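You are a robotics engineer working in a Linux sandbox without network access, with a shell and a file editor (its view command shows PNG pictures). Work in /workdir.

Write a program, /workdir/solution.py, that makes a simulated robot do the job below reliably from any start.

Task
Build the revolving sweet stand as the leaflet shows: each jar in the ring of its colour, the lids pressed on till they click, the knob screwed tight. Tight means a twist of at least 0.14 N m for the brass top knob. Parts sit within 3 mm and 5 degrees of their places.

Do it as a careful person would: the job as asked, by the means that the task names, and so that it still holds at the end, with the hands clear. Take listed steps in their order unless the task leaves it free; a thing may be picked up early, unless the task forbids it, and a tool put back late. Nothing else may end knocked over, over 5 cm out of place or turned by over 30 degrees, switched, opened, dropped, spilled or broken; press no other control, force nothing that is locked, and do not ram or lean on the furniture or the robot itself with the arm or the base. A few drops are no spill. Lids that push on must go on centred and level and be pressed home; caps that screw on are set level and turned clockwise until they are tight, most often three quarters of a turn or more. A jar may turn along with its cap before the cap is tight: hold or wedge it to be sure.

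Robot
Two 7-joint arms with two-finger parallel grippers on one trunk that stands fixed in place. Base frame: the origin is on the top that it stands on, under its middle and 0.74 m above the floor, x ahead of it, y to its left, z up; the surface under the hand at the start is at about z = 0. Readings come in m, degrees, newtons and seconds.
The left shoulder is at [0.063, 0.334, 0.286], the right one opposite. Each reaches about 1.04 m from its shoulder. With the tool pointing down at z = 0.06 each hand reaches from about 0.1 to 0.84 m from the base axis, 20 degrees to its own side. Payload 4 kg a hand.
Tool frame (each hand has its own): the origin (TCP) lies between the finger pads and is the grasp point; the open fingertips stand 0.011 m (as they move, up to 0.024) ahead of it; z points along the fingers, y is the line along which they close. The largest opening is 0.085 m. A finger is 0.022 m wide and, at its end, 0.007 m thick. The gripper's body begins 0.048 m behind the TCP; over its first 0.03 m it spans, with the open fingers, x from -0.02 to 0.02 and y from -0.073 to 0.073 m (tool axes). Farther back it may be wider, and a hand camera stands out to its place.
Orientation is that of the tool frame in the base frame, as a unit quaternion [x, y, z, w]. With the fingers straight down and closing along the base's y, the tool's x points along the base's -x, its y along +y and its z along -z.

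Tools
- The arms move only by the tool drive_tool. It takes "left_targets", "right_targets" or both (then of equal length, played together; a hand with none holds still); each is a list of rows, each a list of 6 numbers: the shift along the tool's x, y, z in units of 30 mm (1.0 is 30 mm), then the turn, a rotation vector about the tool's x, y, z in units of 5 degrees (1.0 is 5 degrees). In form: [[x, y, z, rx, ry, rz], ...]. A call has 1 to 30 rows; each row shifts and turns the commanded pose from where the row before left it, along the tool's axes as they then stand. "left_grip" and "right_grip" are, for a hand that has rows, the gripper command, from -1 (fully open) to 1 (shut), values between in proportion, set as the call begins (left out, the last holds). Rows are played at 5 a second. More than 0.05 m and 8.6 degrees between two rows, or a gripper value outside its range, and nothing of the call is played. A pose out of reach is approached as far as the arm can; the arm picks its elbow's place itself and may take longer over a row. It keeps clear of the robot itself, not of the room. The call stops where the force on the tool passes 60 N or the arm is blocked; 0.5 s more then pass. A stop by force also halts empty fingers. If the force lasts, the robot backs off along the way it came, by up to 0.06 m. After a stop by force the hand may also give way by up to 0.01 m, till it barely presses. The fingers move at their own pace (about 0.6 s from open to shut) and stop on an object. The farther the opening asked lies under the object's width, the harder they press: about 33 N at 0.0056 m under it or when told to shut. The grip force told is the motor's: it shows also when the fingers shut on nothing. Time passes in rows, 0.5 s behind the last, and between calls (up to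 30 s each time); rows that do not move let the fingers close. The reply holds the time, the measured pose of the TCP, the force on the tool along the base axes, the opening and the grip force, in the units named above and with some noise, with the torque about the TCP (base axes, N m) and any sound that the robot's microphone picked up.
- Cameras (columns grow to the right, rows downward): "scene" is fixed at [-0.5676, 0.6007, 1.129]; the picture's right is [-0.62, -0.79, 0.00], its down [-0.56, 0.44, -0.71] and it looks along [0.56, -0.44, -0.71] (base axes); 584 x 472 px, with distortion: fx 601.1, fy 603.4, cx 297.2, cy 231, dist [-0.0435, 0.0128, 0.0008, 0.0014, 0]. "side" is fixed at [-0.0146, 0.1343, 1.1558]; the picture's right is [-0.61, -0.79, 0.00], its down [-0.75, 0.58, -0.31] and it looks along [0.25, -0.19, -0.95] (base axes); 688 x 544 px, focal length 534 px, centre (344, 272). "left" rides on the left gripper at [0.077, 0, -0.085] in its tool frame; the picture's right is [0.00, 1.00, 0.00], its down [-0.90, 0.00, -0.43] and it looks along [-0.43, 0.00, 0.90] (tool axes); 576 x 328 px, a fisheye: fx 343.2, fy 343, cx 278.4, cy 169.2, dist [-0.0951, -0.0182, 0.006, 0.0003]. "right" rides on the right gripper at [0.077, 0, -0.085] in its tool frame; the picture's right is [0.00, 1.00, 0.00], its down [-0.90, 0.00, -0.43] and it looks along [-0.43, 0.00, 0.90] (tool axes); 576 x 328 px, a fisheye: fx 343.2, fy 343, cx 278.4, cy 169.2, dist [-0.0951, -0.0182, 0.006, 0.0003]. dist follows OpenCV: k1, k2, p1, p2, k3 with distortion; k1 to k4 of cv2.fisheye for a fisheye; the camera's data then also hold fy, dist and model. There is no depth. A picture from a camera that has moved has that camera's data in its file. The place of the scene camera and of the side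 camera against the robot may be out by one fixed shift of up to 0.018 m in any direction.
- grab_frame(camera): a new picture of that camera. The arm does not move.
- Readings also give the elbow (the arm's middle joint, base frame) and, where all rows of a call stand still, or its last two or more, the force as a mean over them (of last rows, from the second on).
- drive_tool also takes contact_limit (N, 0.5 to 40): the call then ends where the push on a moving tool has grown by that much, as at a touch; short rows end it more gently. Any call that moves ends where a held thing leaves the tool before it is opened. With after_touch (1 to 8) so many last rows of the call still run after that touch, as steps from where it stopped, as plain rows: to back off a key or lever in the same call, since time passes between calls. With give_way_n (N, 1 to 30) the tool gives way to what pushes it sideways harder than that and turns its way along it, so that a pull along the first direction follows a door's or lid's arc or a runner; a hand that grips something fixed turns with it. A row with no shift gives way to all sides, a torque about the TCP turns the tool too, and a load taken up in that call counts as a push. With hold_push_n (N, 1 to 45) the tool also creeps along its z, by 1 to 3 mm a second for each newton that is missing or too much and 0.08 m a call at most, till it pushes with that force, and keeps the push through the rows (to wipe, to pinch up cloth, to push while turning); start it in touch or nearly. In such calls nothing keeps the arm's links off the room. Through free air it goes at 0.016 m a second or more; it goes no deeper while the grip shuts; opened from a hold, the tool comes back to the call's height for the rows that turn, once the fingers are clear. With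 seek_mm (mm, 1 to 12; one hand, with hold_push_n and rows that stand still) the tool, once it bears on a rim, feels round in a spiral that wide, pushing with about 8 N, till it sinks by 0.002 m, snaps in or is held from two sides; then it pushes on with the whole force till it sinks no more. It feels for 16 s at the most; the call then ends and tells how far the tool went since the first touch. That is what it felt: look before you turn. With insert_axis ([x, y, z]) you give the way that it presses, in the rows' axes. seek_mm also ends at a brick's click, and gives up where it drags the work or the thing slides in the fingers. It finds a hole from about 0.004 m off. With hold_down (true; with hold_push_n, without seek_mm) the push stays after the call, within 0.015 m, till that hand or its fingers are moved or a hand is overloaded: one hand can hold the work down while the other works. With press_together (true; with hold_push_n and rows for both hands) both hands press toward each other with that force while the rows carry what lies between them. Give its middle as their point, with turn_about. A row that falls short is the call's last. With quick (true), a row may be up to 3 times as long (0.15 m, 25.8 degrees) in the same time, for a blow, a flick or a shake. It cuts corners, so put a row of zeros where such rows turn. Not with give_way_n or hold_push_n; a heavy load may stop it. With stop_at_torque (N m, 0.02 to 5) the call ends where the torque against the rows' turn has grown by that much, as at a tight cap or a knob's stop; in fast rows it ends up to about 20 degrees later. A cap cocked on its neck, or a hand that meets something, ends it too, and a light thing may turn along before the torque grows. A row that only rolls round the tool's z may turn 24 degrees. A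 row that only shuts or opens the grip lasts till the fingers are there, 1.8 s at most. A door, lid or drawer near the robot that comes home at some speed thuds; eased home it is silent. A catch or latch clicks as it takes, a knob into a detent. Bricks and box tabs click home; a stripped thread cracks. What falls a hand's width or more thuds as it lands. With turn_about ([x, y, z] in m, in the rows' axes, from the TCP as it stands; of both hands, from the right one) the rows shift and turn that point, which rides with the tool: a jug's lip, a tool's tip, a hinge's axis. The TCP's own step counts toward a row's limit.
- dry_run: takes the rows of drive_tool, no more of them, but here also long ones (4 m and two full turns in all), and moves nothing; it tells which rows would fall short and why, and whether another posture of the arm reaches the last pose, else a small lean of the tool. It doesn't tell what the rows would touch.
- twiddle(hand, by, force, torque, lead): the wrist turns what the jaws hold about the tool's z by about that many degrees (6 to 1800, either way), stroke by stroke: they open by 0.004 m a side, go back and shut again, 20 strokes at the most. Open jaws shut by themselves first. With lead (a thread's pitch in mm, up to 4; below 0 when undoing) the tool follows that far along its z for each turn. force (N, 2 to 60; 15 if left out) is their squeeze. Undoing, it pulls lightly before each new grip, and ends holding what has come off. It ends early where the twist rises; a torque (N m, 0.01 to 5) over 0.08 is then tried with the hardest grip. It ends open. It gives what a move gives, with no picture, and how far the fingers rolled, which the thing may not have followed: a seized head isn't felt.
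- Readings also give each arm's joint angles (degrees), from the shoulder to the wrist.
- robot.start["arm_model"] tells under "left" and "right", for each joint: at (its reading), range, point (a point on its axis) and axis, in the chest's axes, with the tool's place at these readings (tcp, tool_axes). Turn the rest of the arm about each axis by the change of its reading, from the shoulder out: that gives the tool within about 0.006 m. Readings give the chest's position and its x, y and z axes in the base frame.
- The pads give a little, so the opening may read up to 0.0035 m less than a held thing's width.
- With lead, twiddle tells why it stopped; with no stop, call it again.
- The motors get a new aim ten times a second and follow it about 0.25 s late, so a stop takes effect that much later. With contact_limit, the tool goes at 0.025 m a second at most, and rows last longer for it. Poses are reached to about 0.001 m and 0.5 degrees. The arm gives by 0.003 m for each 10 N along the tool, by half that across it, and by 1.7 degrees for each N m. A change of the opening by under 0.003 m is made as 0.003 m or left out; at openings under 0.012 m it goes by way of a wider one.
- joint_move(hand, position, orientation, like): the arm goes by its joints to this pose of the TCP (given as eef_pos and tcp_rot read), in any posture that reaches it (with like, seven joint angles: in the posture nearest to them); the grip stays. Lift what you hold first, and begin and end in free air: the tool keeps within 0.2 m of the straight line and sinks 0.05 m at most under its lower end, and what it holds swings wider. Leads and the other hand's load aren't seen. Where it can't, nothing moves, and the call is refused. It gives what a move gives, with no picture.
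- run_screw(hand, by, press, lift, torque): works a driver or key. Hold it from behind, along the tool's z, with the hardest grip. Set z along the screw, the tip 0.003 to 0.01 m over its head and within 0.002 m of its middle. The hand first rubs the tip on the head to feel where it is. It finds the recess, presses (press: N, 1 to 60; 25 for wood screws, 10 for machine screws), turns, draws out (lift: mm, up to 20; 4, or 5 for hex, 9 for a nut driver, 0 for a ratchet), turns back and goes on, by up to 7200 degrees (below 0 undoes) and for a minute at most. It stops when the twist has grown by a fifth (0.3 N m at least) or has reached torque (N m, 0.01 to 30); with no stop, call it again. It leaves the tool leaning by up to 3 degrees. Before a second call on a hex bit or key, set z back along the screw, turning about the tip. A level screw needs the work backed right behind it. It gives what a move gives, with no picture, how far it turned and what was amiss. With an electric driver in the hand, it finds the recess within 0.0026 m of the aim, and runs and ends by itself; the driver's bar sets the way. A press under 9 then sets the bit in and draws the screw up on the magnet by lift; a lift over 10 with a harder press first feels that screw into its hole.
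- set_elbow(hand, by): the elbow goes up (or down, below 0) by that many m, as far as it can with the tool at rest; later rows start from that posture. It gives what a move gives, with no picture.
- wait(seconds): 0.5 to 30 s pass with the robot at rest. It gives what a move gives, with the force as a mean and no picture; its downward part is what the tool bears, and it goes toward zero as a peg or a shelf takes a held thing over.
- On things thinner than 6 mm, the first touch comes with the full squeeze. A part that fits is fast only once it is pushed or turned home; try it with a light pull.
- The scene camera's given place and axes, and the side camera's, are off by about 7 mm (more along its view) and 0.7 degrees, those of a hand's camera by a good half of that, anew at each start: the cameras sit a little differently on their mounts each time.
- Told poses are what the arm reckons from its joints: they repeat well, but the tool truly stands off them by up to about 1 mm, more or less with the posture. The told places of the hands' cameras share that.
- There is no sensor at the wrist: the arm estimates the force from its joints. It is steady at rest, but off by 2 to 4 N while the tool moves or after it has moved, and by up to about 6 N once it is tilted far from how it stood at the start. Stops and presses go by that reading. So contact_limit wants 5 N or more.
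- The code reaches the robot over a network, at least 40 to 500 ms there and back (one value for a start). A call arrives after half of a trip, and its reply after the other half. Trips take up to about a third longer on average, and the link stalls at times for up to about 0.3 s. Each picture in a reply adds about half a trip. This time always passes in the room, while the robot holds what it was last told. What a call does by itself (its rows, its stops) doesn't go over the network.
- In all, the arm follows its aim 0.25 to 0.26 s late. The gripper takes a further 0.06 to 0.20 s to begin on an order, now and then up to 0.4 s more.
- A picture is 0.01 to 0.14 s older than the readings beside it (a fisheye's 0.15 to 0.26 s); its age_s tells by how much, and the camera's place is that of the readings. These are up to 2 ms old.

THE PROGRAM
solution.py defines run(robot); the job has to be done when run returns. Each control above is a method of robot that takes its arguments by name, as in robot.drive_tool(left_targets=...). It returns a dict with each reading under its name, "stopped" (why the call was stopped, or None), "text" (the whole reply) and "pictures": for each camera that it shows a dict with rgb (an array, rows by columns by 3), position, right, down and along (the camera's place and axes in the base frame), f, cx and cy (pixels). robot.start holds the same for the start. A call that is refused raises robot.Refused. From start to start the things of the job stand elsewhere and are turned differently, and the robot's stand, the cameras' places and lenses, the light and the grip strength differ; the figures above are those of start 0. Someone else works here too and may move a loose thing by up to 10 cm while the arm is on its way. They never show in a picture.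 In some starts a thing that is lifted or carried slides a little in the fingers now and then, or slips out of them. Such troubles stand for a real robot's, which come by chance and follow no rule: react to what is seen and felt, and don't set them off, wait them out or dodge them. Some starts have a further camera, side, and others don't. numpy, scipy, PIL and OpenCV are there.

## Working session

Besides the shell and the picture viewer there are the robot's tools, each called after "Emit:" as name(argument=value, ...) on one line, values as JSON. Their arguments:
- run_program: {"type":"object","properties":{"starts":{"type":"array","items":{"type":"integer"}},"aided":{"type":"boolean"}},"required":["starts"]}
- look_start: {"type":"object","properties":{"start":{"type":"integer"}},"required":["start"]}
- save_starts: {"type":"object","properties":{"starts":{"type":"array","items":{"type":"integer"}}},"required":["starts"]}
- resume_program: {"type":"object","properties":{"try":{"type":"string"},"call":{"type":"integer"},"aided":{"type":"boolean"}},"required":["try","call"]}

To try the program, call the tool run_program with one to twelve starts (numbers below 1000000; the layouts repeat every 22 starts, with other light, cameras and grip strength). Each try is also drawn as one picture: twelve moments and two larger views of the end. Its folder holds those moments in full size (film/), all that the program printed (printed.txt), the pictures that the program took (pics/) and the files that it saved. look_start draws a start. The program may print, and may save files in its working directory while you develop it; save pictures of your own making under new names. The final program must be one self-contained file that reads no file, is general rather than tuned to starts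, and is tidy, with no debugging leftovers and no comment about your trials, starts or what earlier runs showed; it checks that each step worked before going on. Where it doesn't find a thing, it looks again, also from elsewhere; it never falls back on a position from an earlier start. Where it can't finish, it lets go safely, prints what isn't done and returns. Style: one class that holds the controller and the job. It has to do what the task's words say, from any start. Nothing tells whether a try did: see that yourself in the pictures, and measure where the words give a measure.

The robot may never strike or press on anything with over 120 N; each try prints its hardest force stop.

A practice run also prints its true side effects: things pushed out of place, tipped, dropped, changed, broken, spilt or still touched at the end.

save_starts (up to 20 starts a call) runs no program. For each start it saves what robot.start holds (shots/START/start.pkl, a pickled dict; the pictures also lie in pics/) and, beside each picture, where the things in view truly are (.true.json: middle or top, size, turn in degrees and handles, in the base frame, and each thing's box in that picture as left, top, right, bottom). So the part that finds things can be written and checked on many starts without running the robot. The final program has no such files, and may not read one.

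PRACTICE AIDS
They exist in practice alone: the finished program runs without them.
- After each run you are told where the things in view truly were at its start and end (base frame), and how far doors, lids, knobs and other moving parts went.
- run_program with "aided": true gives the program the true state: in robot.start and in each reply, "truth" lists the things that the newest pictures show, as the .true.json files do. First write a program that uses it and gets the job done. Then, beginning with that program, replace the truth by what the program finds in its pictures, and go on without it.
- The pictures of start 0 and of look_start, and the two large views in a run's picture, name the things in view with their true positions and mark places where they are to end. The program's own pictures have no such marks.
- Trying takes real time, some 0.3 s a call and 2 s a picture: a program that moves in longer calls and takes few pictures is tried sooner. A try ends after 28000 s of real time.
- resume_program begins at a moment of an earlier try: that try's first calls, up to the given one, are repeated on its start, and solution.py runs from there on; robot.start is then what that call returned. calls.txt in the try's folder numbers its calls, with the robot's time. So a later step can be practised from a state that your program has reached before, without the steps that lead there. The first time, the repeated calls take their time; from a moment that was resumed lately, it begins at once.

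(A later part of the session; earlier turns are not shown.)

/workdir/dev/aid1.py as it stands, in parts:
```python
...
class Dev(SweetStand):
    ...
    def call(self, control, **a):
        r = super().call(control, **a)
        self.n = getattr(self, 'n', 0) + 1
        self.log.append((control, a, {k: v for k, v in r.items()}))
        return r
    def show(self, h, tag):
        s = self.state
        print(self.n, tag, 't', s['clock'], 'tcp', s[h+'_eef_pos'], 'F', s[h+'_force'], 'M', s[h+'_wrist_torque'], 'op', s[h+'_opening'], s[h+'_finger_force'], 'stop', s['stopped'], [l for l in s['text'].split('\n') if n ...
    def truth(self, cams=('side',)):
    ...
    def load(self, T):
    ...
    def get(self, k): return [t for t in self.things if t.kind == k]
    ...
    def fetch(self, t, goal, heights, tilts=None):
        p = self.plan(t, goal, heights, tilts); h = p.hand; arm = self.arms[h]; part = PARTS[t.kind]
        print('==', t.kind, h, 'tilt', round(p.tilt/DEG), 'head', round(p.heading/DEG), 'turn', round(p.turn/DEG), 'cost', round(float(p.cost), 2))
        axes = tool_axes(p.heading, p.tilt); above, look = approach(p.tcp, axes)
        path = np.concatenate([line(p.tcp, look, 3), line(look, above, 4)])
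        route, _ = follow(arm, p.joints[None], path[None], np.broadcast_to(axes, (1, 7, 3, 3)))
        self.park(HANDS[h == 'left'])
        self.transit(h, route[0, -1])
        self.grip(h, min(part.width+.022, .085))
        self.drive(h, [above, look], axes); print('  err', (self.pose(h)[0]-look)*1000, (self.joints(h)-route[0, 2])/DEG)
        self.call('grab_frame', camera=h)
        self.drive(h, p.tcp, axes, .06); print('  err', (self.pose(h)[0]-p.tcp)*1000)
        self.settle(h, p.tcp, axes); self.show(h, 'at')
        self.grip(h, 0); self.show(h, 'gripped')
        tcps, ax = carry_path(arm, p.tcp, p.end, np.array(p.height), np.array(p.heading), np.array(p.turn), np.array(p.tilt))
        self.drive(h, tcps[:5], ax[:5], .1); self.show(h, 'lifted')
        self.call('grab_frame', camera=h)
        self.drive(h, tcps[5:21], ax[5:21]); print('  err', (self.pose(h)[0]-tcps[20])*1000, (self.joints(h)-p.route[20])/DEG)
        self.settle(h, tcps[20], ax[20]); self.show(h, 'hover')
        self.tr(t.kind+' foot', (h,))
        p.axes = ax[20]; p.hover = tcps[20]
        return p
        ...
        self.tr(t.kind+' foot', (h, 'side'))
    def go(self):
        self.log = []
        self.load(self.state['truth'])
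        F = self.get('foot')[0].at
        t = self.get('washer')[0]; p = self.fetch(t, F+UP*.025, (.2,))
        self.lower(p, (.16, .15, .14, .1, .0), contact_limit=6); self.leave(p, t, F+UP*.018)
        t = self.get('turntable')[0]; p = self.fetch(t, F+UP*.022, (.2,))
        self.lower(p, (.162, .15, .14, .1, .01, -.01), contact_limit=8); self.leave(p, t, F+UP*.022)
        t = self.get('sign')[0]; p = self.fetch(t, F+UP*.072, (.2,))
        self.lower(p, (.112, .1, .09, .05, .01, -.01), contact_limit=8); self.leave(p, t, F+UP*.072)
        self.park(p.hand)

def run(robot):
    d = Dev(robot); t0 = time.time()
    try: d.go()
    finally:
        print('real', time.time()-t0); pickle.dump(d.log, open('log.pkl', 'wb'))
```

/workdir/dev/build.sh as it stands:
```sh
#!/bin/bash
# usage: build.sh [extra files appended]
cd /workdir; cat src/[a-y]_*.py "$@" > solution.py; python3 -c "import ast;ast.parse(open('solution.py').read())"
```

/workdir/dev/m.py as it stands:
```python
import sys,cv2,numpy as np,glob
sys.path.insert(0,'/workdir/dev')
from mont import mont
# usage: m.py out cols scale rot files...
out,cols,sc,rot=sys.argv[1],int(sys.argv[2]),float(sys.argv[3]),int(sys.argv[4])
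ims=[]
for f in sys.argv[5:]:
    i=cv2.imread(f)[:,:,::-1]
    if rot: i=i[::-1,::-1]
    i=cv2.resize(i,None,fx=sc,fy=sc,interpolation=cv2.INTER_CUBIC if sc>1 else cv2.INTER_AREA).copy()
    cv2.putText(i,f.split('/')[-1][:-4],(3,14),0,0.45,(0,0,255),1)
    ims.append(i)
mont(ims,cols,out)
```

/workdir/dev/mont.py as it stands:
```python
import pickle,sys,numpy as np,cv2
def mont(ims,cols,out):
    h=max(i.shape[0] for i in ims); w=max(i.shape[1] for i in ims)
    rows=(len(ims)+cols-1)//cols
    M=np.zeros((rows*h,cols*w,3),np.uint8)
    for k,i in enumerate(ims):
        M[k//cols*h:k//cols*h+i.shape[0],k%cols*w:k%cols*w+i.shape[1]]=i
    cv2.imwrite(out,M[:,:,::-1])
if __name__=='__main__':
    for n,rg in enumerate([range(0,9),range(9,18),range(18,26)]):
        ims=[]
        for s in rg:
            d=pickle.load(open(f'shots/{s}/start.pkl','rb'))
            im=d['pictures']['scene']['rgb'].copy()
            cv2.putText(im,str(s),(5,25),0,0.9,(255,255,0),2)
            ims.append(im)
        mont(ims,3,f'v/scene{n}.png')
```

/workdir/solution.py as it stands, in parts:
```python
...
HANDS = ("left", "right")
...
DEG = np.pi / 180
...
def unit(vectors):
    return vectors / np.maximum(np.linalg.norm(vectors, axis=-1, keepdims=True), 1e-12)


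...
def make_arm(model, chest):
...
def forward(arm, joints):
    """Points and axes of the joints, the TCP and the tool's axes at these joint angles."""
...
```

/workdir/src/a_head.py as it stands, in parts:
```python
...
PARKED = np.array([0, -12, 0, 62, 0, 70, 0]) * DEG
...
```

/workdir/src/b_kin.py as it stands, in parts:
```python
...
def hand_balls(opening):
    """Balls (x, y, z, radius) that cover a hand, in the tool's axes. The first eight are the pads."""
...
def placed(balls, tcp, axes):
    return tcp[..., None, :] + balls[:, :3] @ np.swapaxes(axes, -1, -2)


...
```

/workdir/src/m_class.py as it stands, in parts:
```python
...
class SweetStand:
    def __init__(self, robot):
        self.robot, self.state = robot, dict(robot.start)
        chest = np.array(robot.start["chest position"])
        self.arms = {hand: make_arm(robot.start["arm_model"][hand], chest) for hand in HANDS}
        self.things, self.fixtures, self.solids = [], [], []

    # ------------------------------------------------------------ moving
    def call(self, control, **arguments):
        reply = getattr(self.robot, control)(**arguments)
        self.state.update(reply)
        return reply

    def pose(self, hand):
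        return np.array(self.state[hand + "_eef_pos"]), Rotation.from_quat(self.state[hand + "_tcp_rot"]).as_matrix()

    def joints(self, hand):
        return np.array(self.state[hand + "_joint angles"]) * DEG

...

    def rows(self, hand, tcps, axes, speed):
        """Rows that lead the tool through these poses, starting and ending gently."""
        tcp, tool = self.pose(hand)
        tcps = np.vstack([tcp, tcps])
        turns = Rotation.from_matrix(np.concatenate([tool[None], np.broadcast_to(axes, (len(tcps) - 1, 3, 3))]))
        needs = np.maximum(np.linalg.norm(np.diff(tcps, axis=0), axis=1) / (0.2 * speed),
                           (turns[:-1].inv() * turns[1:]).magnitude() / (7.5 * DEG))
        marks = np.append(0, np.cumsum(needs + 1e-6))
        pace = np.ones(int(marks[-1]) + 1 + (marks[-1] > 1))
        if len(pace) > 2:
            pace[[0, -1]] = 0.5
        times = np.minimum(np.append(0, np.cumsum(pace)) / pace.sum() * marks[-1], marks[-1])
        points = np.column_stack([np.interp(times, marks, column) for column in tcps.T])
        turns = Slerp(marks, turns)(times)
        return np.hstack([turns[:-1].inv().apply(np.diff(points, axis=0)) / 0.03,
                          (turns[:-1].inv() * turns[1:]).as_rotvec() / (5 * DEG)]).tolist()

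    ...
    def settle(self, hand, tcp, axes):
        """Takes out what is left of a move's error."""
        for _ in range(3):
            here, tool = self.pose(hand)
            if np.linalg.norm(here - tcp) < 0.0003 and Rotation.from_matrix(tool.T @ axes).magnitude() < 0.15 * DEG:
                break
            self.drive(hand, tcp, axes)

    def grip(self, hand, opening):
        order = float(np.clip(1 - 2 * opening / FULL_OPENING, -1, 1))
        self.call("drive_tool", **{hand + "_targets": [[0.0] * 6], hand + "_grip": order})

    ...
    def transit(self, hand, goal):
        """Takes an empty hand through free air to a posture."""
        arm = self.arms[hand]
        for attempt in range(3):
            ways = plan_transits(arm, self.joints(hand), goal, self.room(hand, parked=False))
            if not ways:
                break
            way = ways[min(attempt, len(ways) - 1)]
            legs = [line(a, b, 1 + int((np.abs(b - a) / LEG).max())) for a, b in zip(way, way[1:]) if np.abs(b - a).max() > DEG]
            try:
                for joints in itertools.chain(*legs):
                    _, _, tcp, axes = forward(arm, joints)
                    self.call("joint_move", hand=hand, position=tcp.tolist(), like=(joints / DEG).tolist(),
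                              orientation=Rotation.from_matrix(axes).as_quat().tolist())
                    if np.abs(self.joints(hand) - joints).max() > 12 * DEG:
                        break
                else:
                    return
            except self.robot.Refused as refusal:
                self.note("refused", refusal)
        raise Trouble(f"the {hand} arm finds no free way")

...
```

```bash
cd /workdir && python3 - <<'EOF'
import re
s=open('src/m_class.py').read()
old=s[s.index('    def rows(self'):s.index('    def grip(self')]
new='''    def play(self, hand, rows, **options):
        """Plays rows and keeps track of the commanded pose, which the readings follow only within a millimetre."""
        tcp, tool = self.aims[hand]
        for row in np.array(rows):
            tcp, tool = tcp + tool @ row[:3] * 0.03, tool @ Rotation.from_rotvec(row[3:] * 5 * DEG).as_matrix()
        stopped = self.call("drive_tool", **{hand + "_targets": np.array(rows, float).tolist()}, **options)["stopped"]
        here, axes = self.pose(hand)
        share = 1 if stopped or np.linalg.norm(here - tcp) > 0.003 else 0.35
        lag = Rotation.from_matrix(tool.T @ axes).as_rotvec()
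        self.aims[hand] = tcp + share * (here - tcp), tool @ Rotation.from_rotvec(share * lag).as_matrix()
        return stopped

    def drive(self, hand, tcps, axes=None, speed=0.22, **options):
        """Moves the tool through poses, starting and ending gently. Gives the reason if the move was stopped."""
        tcp, tool = self.aims[hand]
        tcps = np.vstack([tcp, tcps])
        axes = np.broadcast_to(tool if axes is None else axes, (len(tcps) - 1, 3, 3))
        turns = Rotation.from_matrix(np.concatenate([tool[None], axes]))
        needs = np.maximum(np.linalg.norm(np.diff(tcps, axis=0), axis=1) / (0.2 * speed),
                           (turns[:-1].inv() * turns[1:]).magnitude() / (8 * DEG))
        marks = np.append(0, np.cumsum(needs + 1e-6))
        pace = np.ones(int(marks[-1]) + 1 + (marks[-1] > 1))
        if len(pace) > 2:
            pace[[0, -1]] = 0.5
        times = np.minimum(np.append(0, np.cumsum(pace)) / pace.sum() * marks[-1], marks[-1])
        points = np.column_stack([np.interp(times, marks, column) for column in tcps.T])
        turns = Slerp(marks, turns)(times)
        rows = np.hstack([turns[:-1].inv().apply(np.diff(points, axis=0)) / 0.03,
                          (turns[:-1].inv() * turns[1:]).as_rotvec() / (5 * DEG)])
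        for first in range(0, len(rows), 30):
            if stopped := self.play(hand, rows[first:first + 30], **options):
                return stopped
        return None

'''
s=s.replace(old,new)
s=s.replace('''        self.call("drive_tool", **{hand + "_targets": [[0.0] * 6], hand + "_grip": order})''','''        self.play(hand, np.zeros((1, 6)), **{hand + "_grip": order})''')
s=s.replace('''        self.things, self.fixtures, self.solids = [], [], []
''','''        self.aims = {hand: self.pose(hand) for hand in HANDS}
        self.things, self.fixtures, self.solids = [], [], []
''')
s=s.replace('''                    if np.abs(self.joints(hand) - joints).max() > 12''','''                    self.aims[hand] = self.pose(hand)
                    if np.abs(self.joints(hand) - joints).max() > 12''')
open('src/m_class.py','w').write(s)
s=open('dev/aid1.py').read()
s=s[:s.index('    def go(self)')]
s=s.replace("self.settle(h, p.tcp, axes); ","").replace("self.settle(h, tcps[20], ax[20]); ","")
s=s.replace('''        r = super().call(control, **a)
''','''        t0, c0 = time.time(), self.state['clock']
        r = super().call(control, **a)
        r['real'] = time.time()-t0; r['sim'] = self.state['clock']-c0; r['t0'] = t0
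''').replace("self.log.append((control, a, {k: v for k, v in r.items()}))","self.log.append((control, a, dict(self.state)|dict(r)))")
s=s.replace("not l.startswith(('left_', 'right_', 'chest', 'clock'))","not l.startswith(('left', 'right', 'chest', 'clock', 'stopped'))").replace("'stop', s['stopped']","'stop', (s['stopped'] or '')[:70]")
s+='''@@GO@@

def run(robot):
    d = Dev(robot); t0 = time.time(); d.log = [('start', {}, dict(robot.start))]
    try: d.go()
    finally:
        for c in sorted({l[0] for l in d.log[1:]}):
            L = [l[2] for l in d.log if l[0] == c]; print(c, len(L), 'real %.0f sim %.0f' % (sum(l['real'] for l in L), sum(l['sim'] for l in L)))
        print('real', time.time()-t0, 'from', time.strftime('%H:%M:%S', time.gmtime(t0))); pickle.dump(d.log, open('log.pkl', 'wb'))
'''
open('dev/devbase.py','w').write(s)
EOF
cat > dev/mk.sh <<'EOF'
#!/bin/bash
# usage: mk.sh file-with-go-method
cd /workdir; python3 - "$1" <<'PY'
import sys
open('/tmp/dev_tail.py','w').write(open('dev/devbase.py').read().replace('@@GO@@',open(sys.argv[1]).read()))
PY
dev/build.sh /tmp/dev_tail.py
EOF
chmod +x dev/mk.sh
cat > dev/t.py <<'EOF'
import sys;sys.path.insert(0,'/workdir')
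from solution import *;import pickle
np.set_printoptions(precision=2,suppress=True,linewidth=200)
d=pickle.load(open('shots/0/start.pkl','rb'));arms={h:make_arm(d['arm_model'][h],np.array(d['chest position'])) for h in HANDS}
AL=unit(np.array([-.43,0,.9029]))
for q in ([0,-12,0,62,0,70,0],[0,-10,0,55,0,100,0],[0,-5,0,55,0,100,0],[0,-10,0,65,0,100,0],[0,0,0,50,0,108,0],[0,-15,0,70,0,100,0],[0,-5,0,65,0,102,0]):
    P,_,t,ax=forward(arms['left'],np.array(q)*DEG);c=t+ax@[.077,0,-.085];a=ax@AL;print(q,'tcp',t,'cam',c,'aim',c-a*c[2]/a[2],'elbow',P[3],'wrist',P[5])
for s in range(22):
    d=pickle.load(open(f'shots/{s}/start.pkl','rb'));print(s,*[(d[h+'_eef_pos'],[int(v) for v in d[h+'_joint angles']]) for h in HANDS])
EOF
dev/build.sh; python3 dev/t.py
```

```text
[0, -12, 0, 62, 0, 70, 0] tcp [0.48 0.33 0.74] cam [0.45 0.33 0.85] aim [1.03 0.33 0.  ] elbow [-0.03  0.34  0.7 ] wrist [0.21 0.33 0.9 ]
[0, -10, 0, 55, 0, 100, 0] tcp [0.39 0.33 0.67] cam [0.4  0.33 0.78] aim [0.53 0.33 0.  ] elbow [-0.01  0.34  0.7 ] wrist [0.21 0.33 0.92]
[0, -5, 0, 55, 0, 100, 0] tcp [0.42 0.33 0.64] cam [0.44 0.33 0.75] aim [0.5  0.33 0.  ] elbow [0.02 0.34 0.71] wrist [0.26 0.33 0.91]
[0, -10, 0, 65, 0, 100, 0] tcp [0.38 0.33 0.6 ] cam [0.41 0.33 0.71] aim [0.4  0.33 0.  ] elbow [-0.01  0.34  0.7 ] wrist [0.24 0.33 0.88]
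[0, 0, 0, 50, 0, 108, 0] tcp [0.42 0.33 0.62] cam [0.46 0.33 0.73] aim [0.41 0.33 0.  ] elbow [0.06 0.34 0.71] wrist [0.3  0.33 0.91]
[0, -15, 0, 70, 0, 100, 0] tcp [0.34 0.33 0.59] cam [0.37 0.33 0.7 ] aim [0.37 0.33 0.  ] elbow [-0.05  0.34  0.69] wrist [0.21 0.33 0.87]
[0, -5, 0, 65, 0, 102, 0] tcp [0.39 0.33 0.57] cam [0.44 0.33 0.67] aim [0.35 0.33 0.  ] elbow [0.02 0.34 0.71] wrist [0.3  0.33 0.86]
0 ([0.5399, -0.0631, 0.3319], [35, 49, -15, 26, 11, 104, 137]) ([0.4332, -0.525, 0.2792], [-1, 18, 36, 92, -11, 72, -140])
1 ([0.3763, 0.0158, 0.2533], [41, 21, -4, 90, 1, 68, 133]) ([0.4663, -0.419, 0.2547], [29, 24, 61, 97, -23, 71, -143])
2 ([0.5912, 0.0437, 0.2568], [22, 44, -15, 50, 10, 86, 146]) ([0.4854, -0.4838, 0.3432], [13, 24, 53, 77, -19, 87, -142])
3 ([0.5355, -0.0913, 0.2697], [36, 50, -16, 35, 12, 94, 133]) ([0.433, -0.4648, 0.2503], [10, 17, 39, 100, -12, 66, -146])
4 ([0.4515, 0.0861, 0.2456], [15, 26, -24, 87, 11, 69, 138]) ([0.4793, -0.2566, 0.3246], [-33, 33, -74, 82, 31, 87, 140])
5 ([0.4415, 0.1289, 0.2595], [0, 24, -39, 91, 15, 70, 137]) ([0.4215, -0.1842, 0.3283], [-14, 16, -47, 88, 12, 80, 145])
6 ([0.3693, -0.0713, 0.3503], [52, 27, 0, 62, 0, 90, 128]) ([0.4138, -0.6291, 0.3121], [-25, 21, 23, 79, -8, 80, -131])
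7 ([0.3966, 0.233, 0.3534], [131, -31, 79, 94, 31, 92, 127]) ([0.4358, -0.1481, 0.3105], [-4, 20, -42, 86, 13, 78, 140])
8 ([0.4932, 0.352, 0.2863], [30, 22, 48, 89, -17, 76, -159]) ([0.3755, -0.0179, 0.3098], [42, 18, -2, 83, 0, 78, 134])
9 ([0.5438, 0.0051, 0.3106], [27, 40, -16, 47, 11, 92, 140]) ([0.4707, -0.5791, 0.2762], [-13, 26, 28, 81, -12, 76, -137])
10 ([0.4369, 0.1433, 0.3031], [3, 18, -30, 87, 9, 76, 144]) ([0.4578, -0.2929, 0.335], [-43, 32, -82, 85, 32, 89, 142])
11 ([0.4418, 0.1272, 0.254], [5, 22, -31, 91, 12, 69, 140]) ([0.4242, -0.1767, 0.3231], [-11, 17, -46, 88, 12, 79, 144])
12 ([0.4098, 0.208, 0.2774], [-6, 13, -31, 99, 7, 69, 153]) ([0.4246, -0.1771, 0.3031], [-10, 17, -45, 91, 12, 76, 144])
13 ([0.4498, 0.0943, 0.2578], [12, 25, -27, 86, 12, 71, 138]) ([0.4739, -0.2665, 0.3321], [-36, 32, -76, 82, 31, 88, 141])
14 ([0.3688, 0.0746, 0.3521], [27, 12, -15, 83, 3, 83, 137]) ([0.4711, -0.2708, 0.3279], [-37, 32, -78, 84, 32, 88, 140])
15 ([0.5012, 0.2096, 0.2599], [-12, 28, -43, 85, 20, 73, 146]) ([0.441, -0.1287, 0.2867], [0, 22, -39, 87, 14, 75, 138])
16 ([0.5622, 0.3894, 0.2876], [22, 34, 54, 74, -27, 84, -151]) ([0.3759, -0.008, 0.315], [44, 19, -1, 80, 0, 79, 134])
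17 ([0.4528, 0.0811, 0.3328], [18, 22, -21, 74, 8, 83, 140]) ([0.5451, -0.4133, 0.271], [21, 32, 53, 80, -26, 80, -147])
18 ([0.3719, -0.0552, 0.3373], [52, 25, 2, 67, -1, 86, 129]) ([0.4844, -0.5883, 0.2838], [-10, 28, 35, 76, -16, 79, -134])
19 ([0.5388, 0.0707, 0.3246], [16, 35, -24, 56, 14, 90, 142]) ([0.4645, -0.4102, 0.3524], [39, 26, 79, 84, -25, 90, -141])
20 ([0.5026, 0.4384, 0.2987], [26, 30, 66, 83, -28, 83, -139]) ([0.3763, 0.0185, 0.2531], [47, 24, 0, 85, 0, 70, 131])
21 ([0.443, 0.1213, 0.2913], [7, 21, -30, 86, 11, 75, 141]) ([0.5239, -0.3741, 0.2482], [29, 31, 56, 88, -26, 74, -149])
```

```bash
cd /workdir && sed -i 's/^PARKED = .*/PARKED = np.array([0, -10, 0, 65, 0, 100, 0]) * DEG/' src/a_head.py && cat > dev/t.py <<'EOF'
import sys;sys.path.insert(0,'/workdir')
from solution import *;import pickle
np.set_printoptions(precision=2,suppress=True,linewidth=200)
d=pickle.load(open('shots/0/start.pkl','rb'));arms={h:make_arm(d['arm_model'][h],np.array(d['chest position'])) for h in HANDS}
AL=unit(np.array([-.43,0,.9029]))
for h in HANDS:
  for q in ([35,5,0,70,0,105,90],[35,0,0,70,0,105,120],[0,0,0,70,0,105,90],[25,0,0,65,0,105,0],[10,15,0,55,0,80,0]):
    P,_,t,ax=forward(arms[h],np.array(q)*DEG);c=t+ax@[.077,0,-.085];a=ax@AL;print(h,q,'tcp',t,'cam',c,'aim',c-a*c[2]/a[2],'right',ax[:,1],'elbow',P[3],'wrist',P[5])
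EOF
dev/build.sh; python3 dev/t.py
```

```text
left [35, 5, 0, 70, 0, 105, 90] tcp [0.34 0.13 0.48] cam [0.29 0.07 0.56] aim [0.45 0.29 0.  ] right [-0.82  0.57  0.  ] elbow [0.09 0.31 0.71] wrist [0.34 0.13 0.79]
left [35, 0, 0, 70, 0, 105, 120] tcp [0.32 0.14 0.51] cam [0.25 0.12 0.59] aim [0.55 0.21 0.  ] right [-0.42  0.9  -0.08] elbow [0.06 0.33 0.71] wrist [0.3  0.16 0.81]
left [0, 0, 0, 70, 0, 105, 90] tcp [0.38 0.33 0.51] cam [0.37 0.25 0.59] aim [0.43 0.53 0.  ] right [-1.    0.   -0.09] elbow [0.06 0.34 0.71] wrist [0.36 0.33 0.81]
left [25, 0, 0, 65, 0, 105, 0] tcp [0.37 0.19 0.53] cam [0.42 0.16 0.63] aim [0.26 0.23 0.  ] right [-0.42 -0.91 -0.  ] elbow [0.06 0.33 0.71] wrist [0.32 0.21 0.84]
left [10, 15, 0, 55, 0, 80, 0] tcp [0.61 0.23 0.53] cam [0.63 0.23 0.64] aim [0.68 0.22 0.  ] right [-0.17 -0.98 -0.  ] elbow [0.17 0.32 0.69] wrist [0.46 0.26 0.8 ]
right [35, 5, 0, 70, 0, 105, 90] tcp [ 0.34 -0.13  0.48] cam [ 0.29 -0.07  0.56] aim [ 0.45 -0.29  0.  ] right [0.82 0.57 0.  ] elbow [ 0.09 -0.31  0.71] wrist [ 0.34 -0.13  0.79]
right [35, 0, 0, 70, 0, 105, 120] tcp [ 0.32 -0.14  0.51] cam [ 0.25 -0.12  0.59] aim [ 0.55 -0.21  0.  ] right [0.42 0.9  0.08] elbow [ 0.06 -0.33  0.71] wrist [ 0.3  -0.16  0.81]
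right [0, 0, 0, 70, 0, 105, 90] tcp [ 0.38 -0.33  0.51] cam [ 0.37 -0.25  0.59] aim [ 0.43 -0.53  0.  ] right [1.   0.   0.09] elbow [ 0.06 -0.34  0.71] wrist [ 0.36 -0.33  0.81]
right [25, 0, 0, 65, 0, 105, 0] tcp [ 0.37 -0.19  0.53] cam [ 0.42 -0.16  0.63] aim [ 0.26 -0.23  0.  ] right [ 0.42 -0.91  0.  ] elbow [ 0.06 -0.33  0.71] wrist [ 0.32 -0.21  0.84]
right [10, 15, 0, 55, 0, 80, 0] tcp [ 0.61 -0.23  0.53] cam [ 0.63 -0.23  0.64] aim [ 0.68 -0.22  0.  ] right [ 0.17 -0.98  0.  ] elbow [ 0.17 -0.32  0.69] wrist [ 0.46 -0.26  0.8 ]
```

```bash
cd /workdir && cat > dev/go_survey.py <<'EOF'
    def go(self):
        reach = np.vstack([placed(hand_balls(.085), *self.pose(h)) for h in HANDS])
        self.solids = [np.array([[-1, 0, 0, max(.68, reach[:, 0].max()+.06)]]), np.array([[0, -1, 0, max(.44, reach[:, 1].max()+.06)]]),
                       np.array([[0, 1, 0, max(.44, -reach[:, 1].min()+.06)]]), np.array([[0, 0, 1, -min(.27, reach[:, 2].min()-.03)]])]
        for h in sorted(HANDS, key=lambda h: abs(self.pose(h)[0][1])):
            s = np.sign(self.joints(h)[6])
            for q in ([10, 0, 0, 70, 0, 105, 90*s], [25, 0, 0, 65, 0, 105, 0], [10, 15, 0, 55, 0, 80, 0], PARKED/DEG):
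                try: self.transit(h, np.array(q)*DEG)
                except Trouble as t: print(t, q)
                self.call('grab_frame', camera=h)
            self.grip(h, 0.03)
            self.call('grab_frame', camera=h)
        for c in ('scene', 'side'):
            if c in self.robot.start['pictures']: self.call('grab_frame', camera=c)
EOF
dev/mk.sh dev/go_survey.py
```

```text
(no output)
```

Emit:
run_program(starts=[0,5,12,21])

```text
start 0: the program ran to its end; ended at 35 s after 23 calls; force stops 0; side effects: none; picture: runs/008_start0/film.png
truly, at the start (base frame, m): sweet stand foot middle [0.326, -0.042, 0.091], turned -103.0 degrees; brass thrust washer middle [0.222, 0.337, 0.02], turned -91.0 degrees; sweet stand turntable middle [0.309, 0.164, 0.025], turned -90.0 degrees; red sweet jar middle [0.318, -0.527, 0.041], turned -75.0 degrees; green sweet jar middle [0.175, -0.12, 0.041], turned -162.0 degrees; yellow sweet jar middle [0.371, -0.211, 0.041], turned 153.0 degrees; brown sweet jar middle [0.245, -0.402, 0.041], turned -70.0 degrees; sweet stand sign middle [0.362, 0.467, 0.043], turned 138.0 degrees; sweet jar lid middle [0.242, -0.287, 0.014], turned -40.0 degrees; sweet jar lid middle [0.037, -0.23, 0.014], turned 34.0 degrees; sweet jar lid middle [0.09, -0.442, 0.014], turned 166.0 degrees; sweet jar lid middle [0.369, -0.32, 0.014], turned 76.0 degrees; brass top knob middle [0.172, 0.472, 0.011], turned -44.0 degrees; sweet stand leaflet middle [0.578, -0.096, 0.133], turned -88.0 degrees
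truly, at the end (base frame, m): sweet stand foot middle [0.326, -0.042, 0.091], turned -103.0 degrees; brass thrust washer middle [0.222, 0.337, 0.02], turned -91.0 degrees; sweet stand turntable middle [0.309, 0.164, 0.025], turned -90.0 degrees; red sweet jar middle [0.318, -0.527, 0.041], turned -75.0 degrees; green sweet jar middle [0.175, -0.12, 0.041], turned -162.0 degrees; yellow sweet jar middle [0.371, -0.211, 0.041], turned 153.0 degrees; brown sweet jar middle [0.245, -0.402, 0.041], turned -70.0 degrees; sweet stand sign middle [0.362, 0.467, 0.043], turned 138.0 degrees; sweet jar lid middle [0.242, -0.287, 0.014], turned -40.0 degrees; sweet jar lid middle [0.037, -0.23, 0.014], turned 34.0 degrees; sweet jar lid middle [0.09, -0.442, 0.014], turned 166.0 degrees; sweet jar lid middle [0.369, -0.32, 0.014], turned 76.0 degrees; brass top knob middle [0.172, 0.472, 0.011], turned -44.0 degrees
drive_tool 2 real 10 sim 4
grab_frame 12 real 28 sim 0
joint_move 9 real 67 sim 30
real 105.12035775184631 from 09:43:29

start 5: the program ran to its end; ended at 39 s after 27 calls; force stops 0; side effects: none; picture: runs/008_start5/film.png
truly, at the start (base frame, m): sweet stand foot middle [0.601, 0.096, 0.091], turned 59.0 degrees; brass thrust washer middle [0.21, -0.065, 0.02], turned 0.0 degrees; sweet stand turntable middle [0.366, 0.036, 0.025], turned -1.0 degrees; red sweet jar middle [0.502, -0.158, 0.041], turned -99.0 degrees; green sweet jar middle [0.876, -0.149, 0.041], turned 133.0 degrees; yellow sweet jar middle [0.77, 0.07, 0.041], turned -79.0 degrees; brown sweet jar middle [0.644, -0.099, 0.041], turned 129.0 degrees; sweet stand sign middle [0.219, 0.244, 0.043], turned 45.0 degrees; sweet jar lid middle [0.391, -0.154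, 0.014], turned 33.0 degrees; sweet jar lid middle [0.665, -0.189, 0.014], turned -161.0 degrees; sweet jar lid middle [0.761, -0.132, 0.014], turned 132.0 degrees; sweet jar lid middle [0.849, 0.271, 0.014], turned -34.0 degrees; brass top knob middle [0.135, -0.072, 0.011], turned 10.0 degrees; sweet stand leaflet middle [0.533, 0.338, 0.133], turned 0.0 degrees; peg board middle [0.21, 0.01, 0.023], turned 0.0 degrees
truly, at the end (base frame, m): sweet stand foot middle [0.601, 0.096, 0.091], turned 59.0 degrees; brass thrust washer middle [0.21, -0.065, 0.02], turned 0.0 degrees; sweet stand turntable middle [0.366, 0.036, 0.025], turned -1.0 degrees; red sweet jar middle [0.502, -0.158, 0.041], turned -99.0 degrees; green sweet jar middle [0.876, -0.149, 0.041], turned 133.0 degrees; yellow sweet jar middle [0.77, 0.07, 0.041], turned -79.0 degrees; brown sweet jar middle [0.644, -0.099, 0.041], turned 129.0 degrees; sweet stand sign middle [0.219, 0.244, 0.043], turned 45.0 degrees; sweet jar lid middle [0.391, -0.154, 0.014], turned 33.0 degrees; sweet jar lid middle [0.665, -0.189, 0.014], turned -161.0 degrees; sweet jar lid middle [0.761, -0.132, 0.014], turned 132.0 degrees; sweet jar lid middle [0.849, 0.271, 0.014], turned -34.0 degrees; brass top knob middle [0.135, -0.072, 0.011], turned 10.0 degrees
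drive_tool 2 real 8 sim 3
grab_frame 12 real 24 sim 0
joint_move 13 real 81 sim 35
real 113.39647221565247 from 09:43:28

start 12: the program ran to its end; ended at 41 s after 27 calls; force stops 0; side effects: none; picture: runs/008_start12/film.png
truly, at the start (base frame, m): sweet stand foot middle [0.149, 0.129, 0.091], turned -89.0 degrees; brass thrust washer middle [0.235, 0.29, 0.02], turned -90.0 degrees; sweet stand turntable middle [0.36, 0.126, 0.025], turned -85.0 degrees; red sweet jar middle [0.331, -0.072, 0.041], turned 107.0 degrees; green sweet jar middle [0.141, -0.181, 0.041], turned -12.0 degrees; yellow sweet jar middle [0.458, -0.33, 0.041], turned 151.0 degrees; brown sweet jar middle [0.419, -0.164, 0.041], turned -100.0 degrees; sweet stand sign middle [0.303, 0.387, 0.043], turned 172.0 degrees; sweet jar lid middle [0.312, -0.185, 0.014], turned -96.0 degrees; sweet jar lid middle [0.299, -0.292, 0.014], turned -148.0 degrees; sweet jar lid middle [0.145, -0.021, 0.014], turned -84.0 degrees; sweet jar lid middle [0.292, -0.406, 0.014], turned -178.0 degrees; brass top knob middle [0.393, 0.3, 0.021], turned 95.0 degrees; peg board middle [0.31, 0.29, 0.023], turned -90.0 degrees; sweet stand leaflet middle [0.634, -0.107, 0.133], turned -90.0 degrees
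truly, at the end (base frame, m): sweet stand foot middle [0.149, 0.129, 0.091], turned -89.0 degrees; brass thrust washer middle [0.235, 0.29, 0.02], turned -90.0 degrees; sweet stand turntable middle [0.36, 0.126, 0.025], turned -85.0 degrees; red sweet jar middle [0.331, -0.072, 0.041], turned 107.0 degrees; green sweet jar middle [0.141, -0.181, 0.041], turned -12.0 degrees; yellow sweet jar middle [0.458, -0.33, 0.041], turned 151.0 degrees; brown sweet jar middle [0.419, -0.164, 0.041], turned -100.0 degrees; sweet stand sign middle [0.303, 0.387, 0.043], turned 172.0 degrees; sweet jar lid middle [0.312, -0.185, 0.014], turned -96.0 degrees; sweet jar lid middle [0.299, -0.292, 0.014], turned -148.0 degrees; sweet jar lid middle [0.145, -0.021, 0.014], turned -84.0 degrees; sweet jar lid middle [0.292, -0.406, 0.014], turned -178.0 degrees; brass top knob middle [0.393, 0.3, 0.021], turned 95.0 degrees
drive_tool 2 real 7 sim 4
grab_frame 12 real 26 sim 0
joint_move 13 real 93 sim 36
real 125.86569166183472 from 09:43:27

start 21: the program ran to its end; ended at 34 s after 25 calls; force stops 0; side effects: none; picture: runs/008_start21/film.png
truly, at the start (base frame, m): sweet stand foot middle [0.307, -0.094, 0.091], turned 178.0 degrees; brass thrust washer middle [0.282, 0.309, 0.02], turned -73.0 degrees; sweet stand turntable middle [0.348, 0.131, 0.025], turned 177.0 degrees; red sweet jar middle [0.447, -0.048, 0.041], turned 48.0 degrees; green sweet jar middle [0.263, -0.406, 0.041], turned -26.0 degrees; yellow sweet jar middle [0.426, -0.266, 0.041], turned -91.0 degrees; brown sweet jar middle [0.413, -0.358, 0.041], turned 71.0 degrees; sweet stand sign middle [0.093, 0.148, 0.043], turned 84.0 degrees; sweet jar lid middle [0.152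, -0.257, 0.014], turned 11.0 degrees; sweet jar lid middle [0.164, -0.068, 0.014], turned -79.0 degrees; sweet jar lid middle [0.397, -0.467, 0.014], turned -61.0 degrees; sweet jar lid middle [0.278, -0.265, 0.014], turned 44.0 degrees; brass top knob middle [0.442, 0.384, 0.021], turned -113.0 degrees; sweet stand leaflet middle [0.606, -0.086, 0.133], turned -90.0 degrees; peg board middle [0.354, 0.331, 0.023], turned -73.0 degrees
truly, at the end (base frame, m): sweet stand foot middle [0.307, -0.094, 0.091], turned 178.0 degrees; brass thrust washer middle [0.282, 0.309, 0.02], turned -73.0 degrees; sweet stand turntable middle [0.348, 0.131, 0.025], turned 177.0 degrees; red sweet jar middle [0.447, -0.048, 0.041], turned 48.0 degrees; green sweet jar middle [0.263, -0.406, 0.041], turned -26.0 degrees; yellow sweet jar middle [0.426, -0.266, 0.041], turned -91.0 degrees; brown sweet jar middle [0.413, -0.358, 0.041], turned 71.0 degrees; sweet stand sign middle [0.093, 0.148, 0.043], turned 84.0 degrees; sweet jar lid middle [0.152, -0.257, 0.014], turned 11.0 degrees; sweet jar lid middle [0.164, -0.068, 0.014], turned -79.0 degrees; sweet jar lid middle [0.397, -0.467, 0.014], turned -61.0 degrees; sweet jar lid middle [0.278, -0.265, 0.014], turned 44.0 degrees; brass top knob middle [0.442, 0.384, 0.021], turned -113.0 degrees
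drive_tool 2 real 9 sim 3
grab_frame 12 real 22 sim 0
joint_move 11 real 74 sim 31
real 105.06930351257324 from 09:43:29
```

```bash
cd /workdir; ls runs/008_start0/pics/*.png | xargs -n1 basename | tr '\n' ' '; python3 dev/m.py v/a.png 3 1 0 $(ls runs/008_start0/pics/*.png | grep -v 000_ | grep -v 'scene\|side' | sed -n '1,4p;6,9p') $(ls runs/008_start5/pics/*.png | grep -v 000_ | grep -v 'scene\|side'| sed -n '1,4p;6,8p')
```

```text
000_left.png 000_right.png 000_scene.png 000_side.png 003_left.png 006_left.png 008_left.png 011_left.png 013_left.png 016_right.png 019_right.png 021_right.png 023_right.png 026_right.png 027_scene.png 028_side.png 
```

View /workdir/v/a.png

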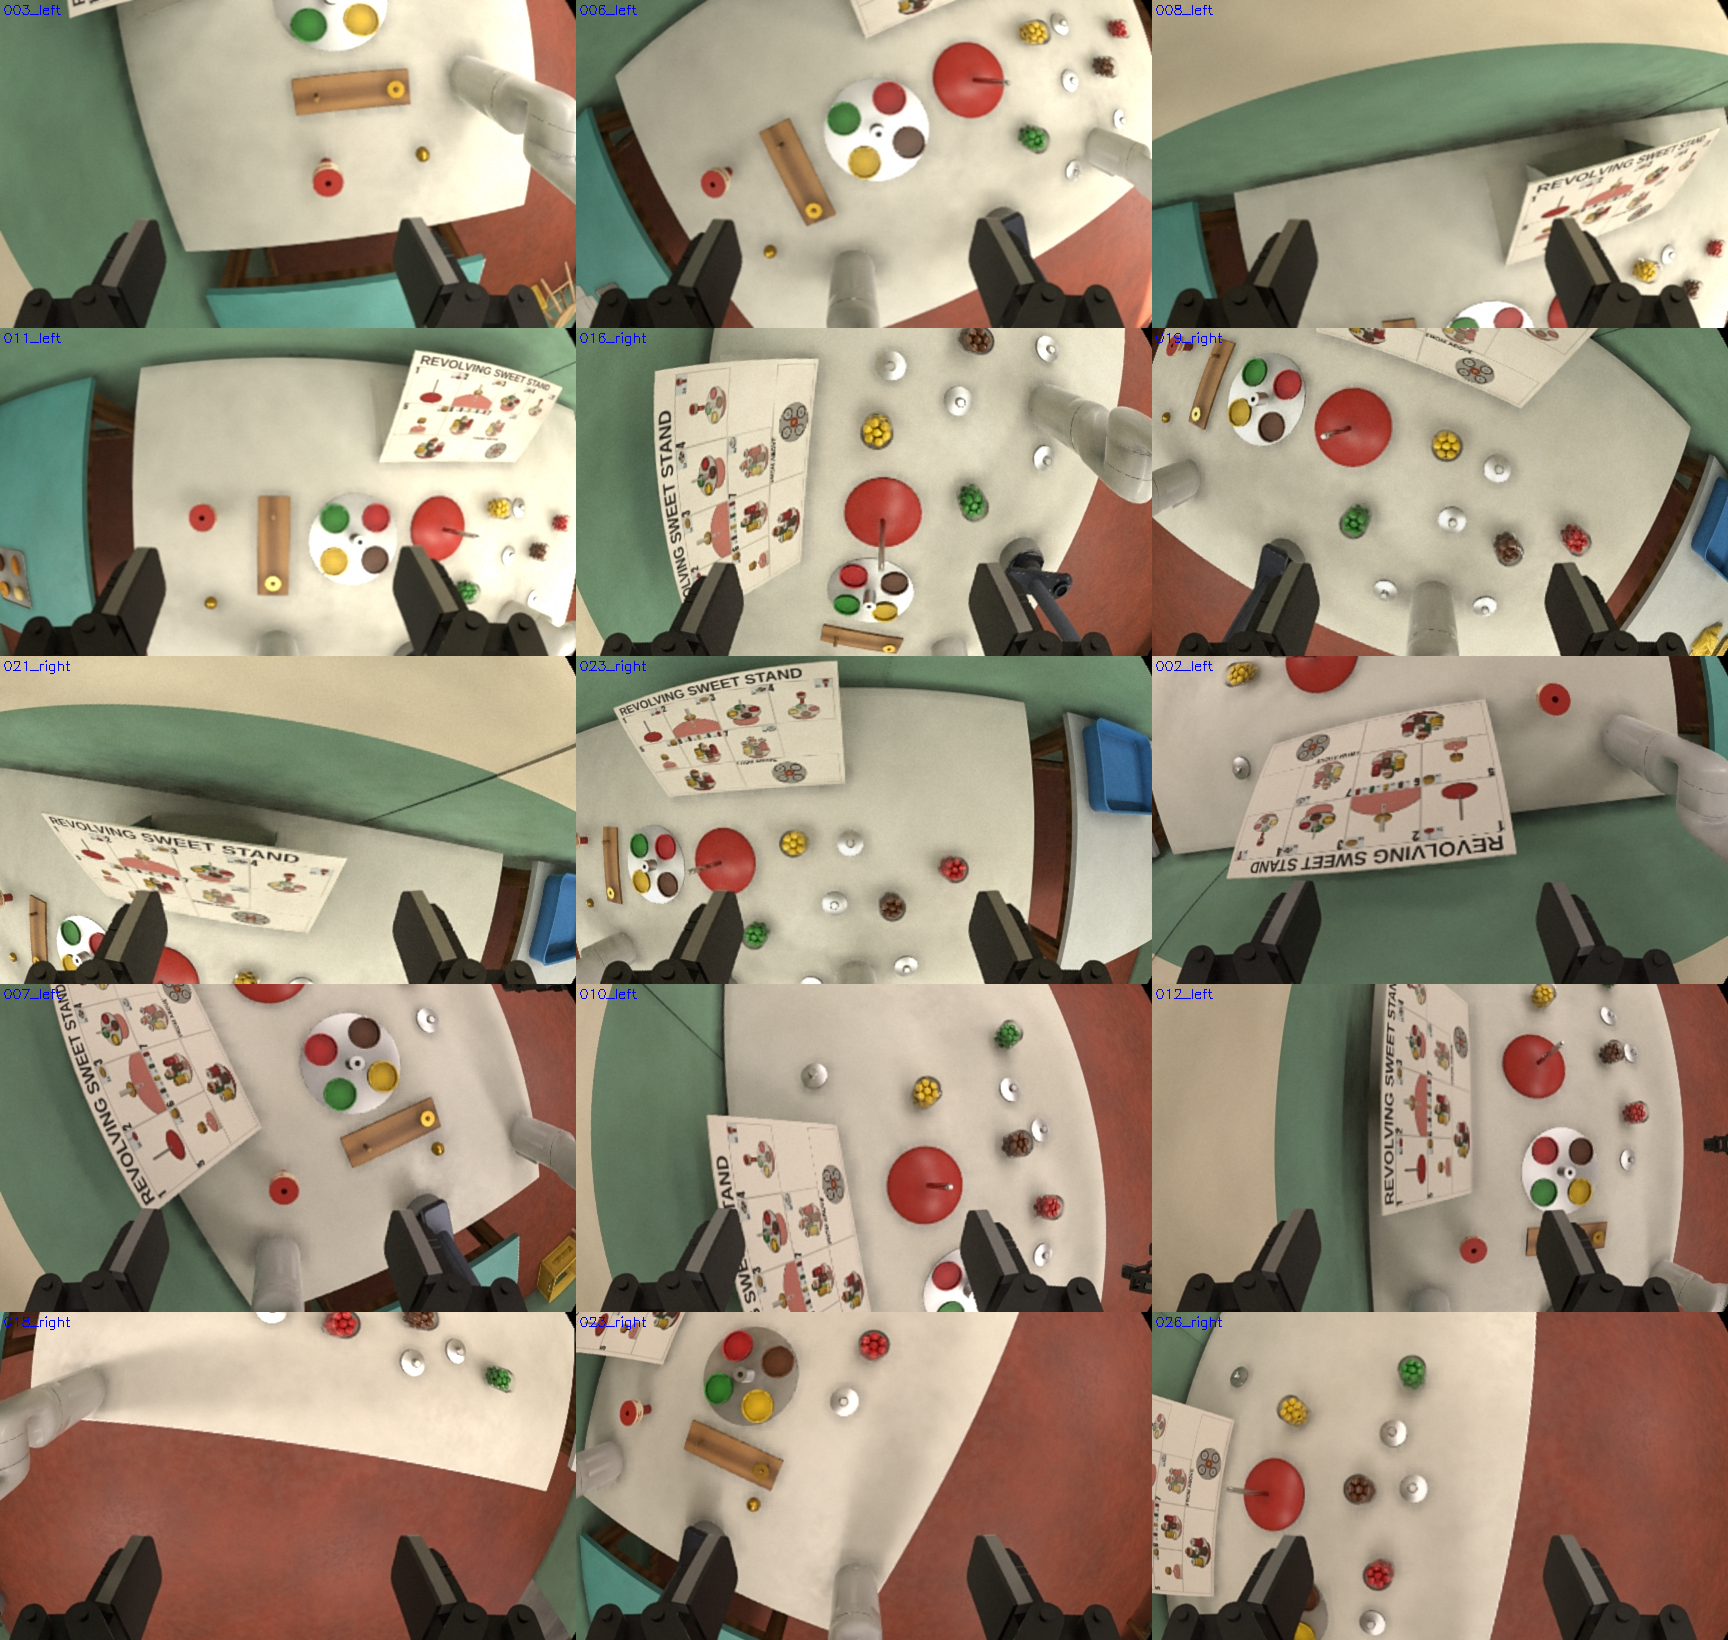

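```bash
cd /workdir && cat > dev/t.py <<'EOF'
import pickle,numpy as np
L=pickle.load(open('runs/007_start13/log.pkl','rb'))
for i,(c,a,r) in enumerate(L[5:30]):
    T=r.get('truth',[]);print(i+6,c,len(T),[(t['centre'],t['tilt']) for t in T if 'washer' in t['name']], r.get('taken'))
print(L[6][2]['truth'][0], L[7][2]['truth'][0], L[7][2]['pictures'].keys())
EOF
python3 dev/t.py; cat runs/008_start0/calls.txt | head -5; cat runs/008_start0/pics/003_left.json
```

```text
6 drive_tool 14 [([0.203, 0.381, 0.02], 0)] None
7 grab_frame 14 [([0.203, 0.381, 0.02], 0)] 
8 drive_tool 14 [([0.203, 0.381, 0.02], 0)] None
9 drive_tool 14 [([0.203, 0.381, 0.02], 0)] None
10 drive_tool 14 [([0.203, 0.381, 0.02], 0)] None
11 drive_tool 14 [([0.203, 0.381, 0.02], 0)] None
12 drive_tool 14 [([0.204, 0.381, 0.02], 1)] None
13 drive_tool 14 [([0.203, 0.381, 0.204], 1)] None
14 grab_frame 14 [([0.203, 0.381, 0.204], 1)] 
15 drive_tool 15 [([0.271, 0.014, 0.202], 1)] None
16 drive_tool 15 [([0.269, 0.016, 0.203], 1)] None
17 drive_tool 15 [([0.27, 0.014, 0.204], 1)] None
18 drive_tool 15 [([0.27, 0.014, 0.203], 1)] None
19 grab_frame 15 [([0.27, 0.015, 0.203], 1)] 
20 drive_tool 15 [([0.27, 0.015, 0.188], 1)] None
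21 drive_tool 15 [([0.27, 0.015, 0.179], 1)] None
22 drive_tool 15 [([0.27, 0.015, 0.168], 1)] None
23 drive_tool 15 [([0.27, 0.014, 0.128], 1)] None
24 drive_tool 15 [([0.27, 0.014, 0.039], 1)] None
25 drive_tool 15 [([0.27, 0.014, 0.032], 0)] None
26 drive_tool 15 [([0.27, 0.014, 0.032], 0)] None
27 grab_frame 15 [([0.27, 0.014, 0.032], 0)] 
28 grab_frame 15 [([0.27, 0.014, 0.032], 0)] 
29 joint_move 15 [([0.27, 0.014, 0.032], 0)] None
30 drive_tool 15 [([0.27, 0.014, 0.032], 0)] None
{'name': 'sweet stand foot', 'centre': [0.27, 0.015, 0.091], 'size': [0.15, 0.15, 0.182], 'yaw': -95.0, 'tilt': 0, 'foot_top_z': [0.0, 0.182]} {'name': 'sweet stand foot', 'centre': [0.27, 0.015, 0.091], 'size': [0.15, 0.15, 0.182], 'yaw': -95.0, 'tilt': 0, 'foot_top_z': [0.0, 0.182]} dict_keys([])
1 2.2 s joint_move
2 4.5 s joint_move
3 4.7 s grab_frame
4 10.3 s joint_move
5 10.5 s grab_frame
{"position": [0.3556, 0.1989, 0.5909], "right": [-0.9809, 0.1745, -0.0864], "down": [0.122, 0.8964, 0.4261], "along": [0.1517, 0.4074, -0.9005], "f": 343.2, "cx": 278.4, "cy": 169.2, "fy": 343.0, "dist": [-0.0951, -0.0182, 0.006, 0.0003], "model": "fisheye", "age_s": 0.23}
```

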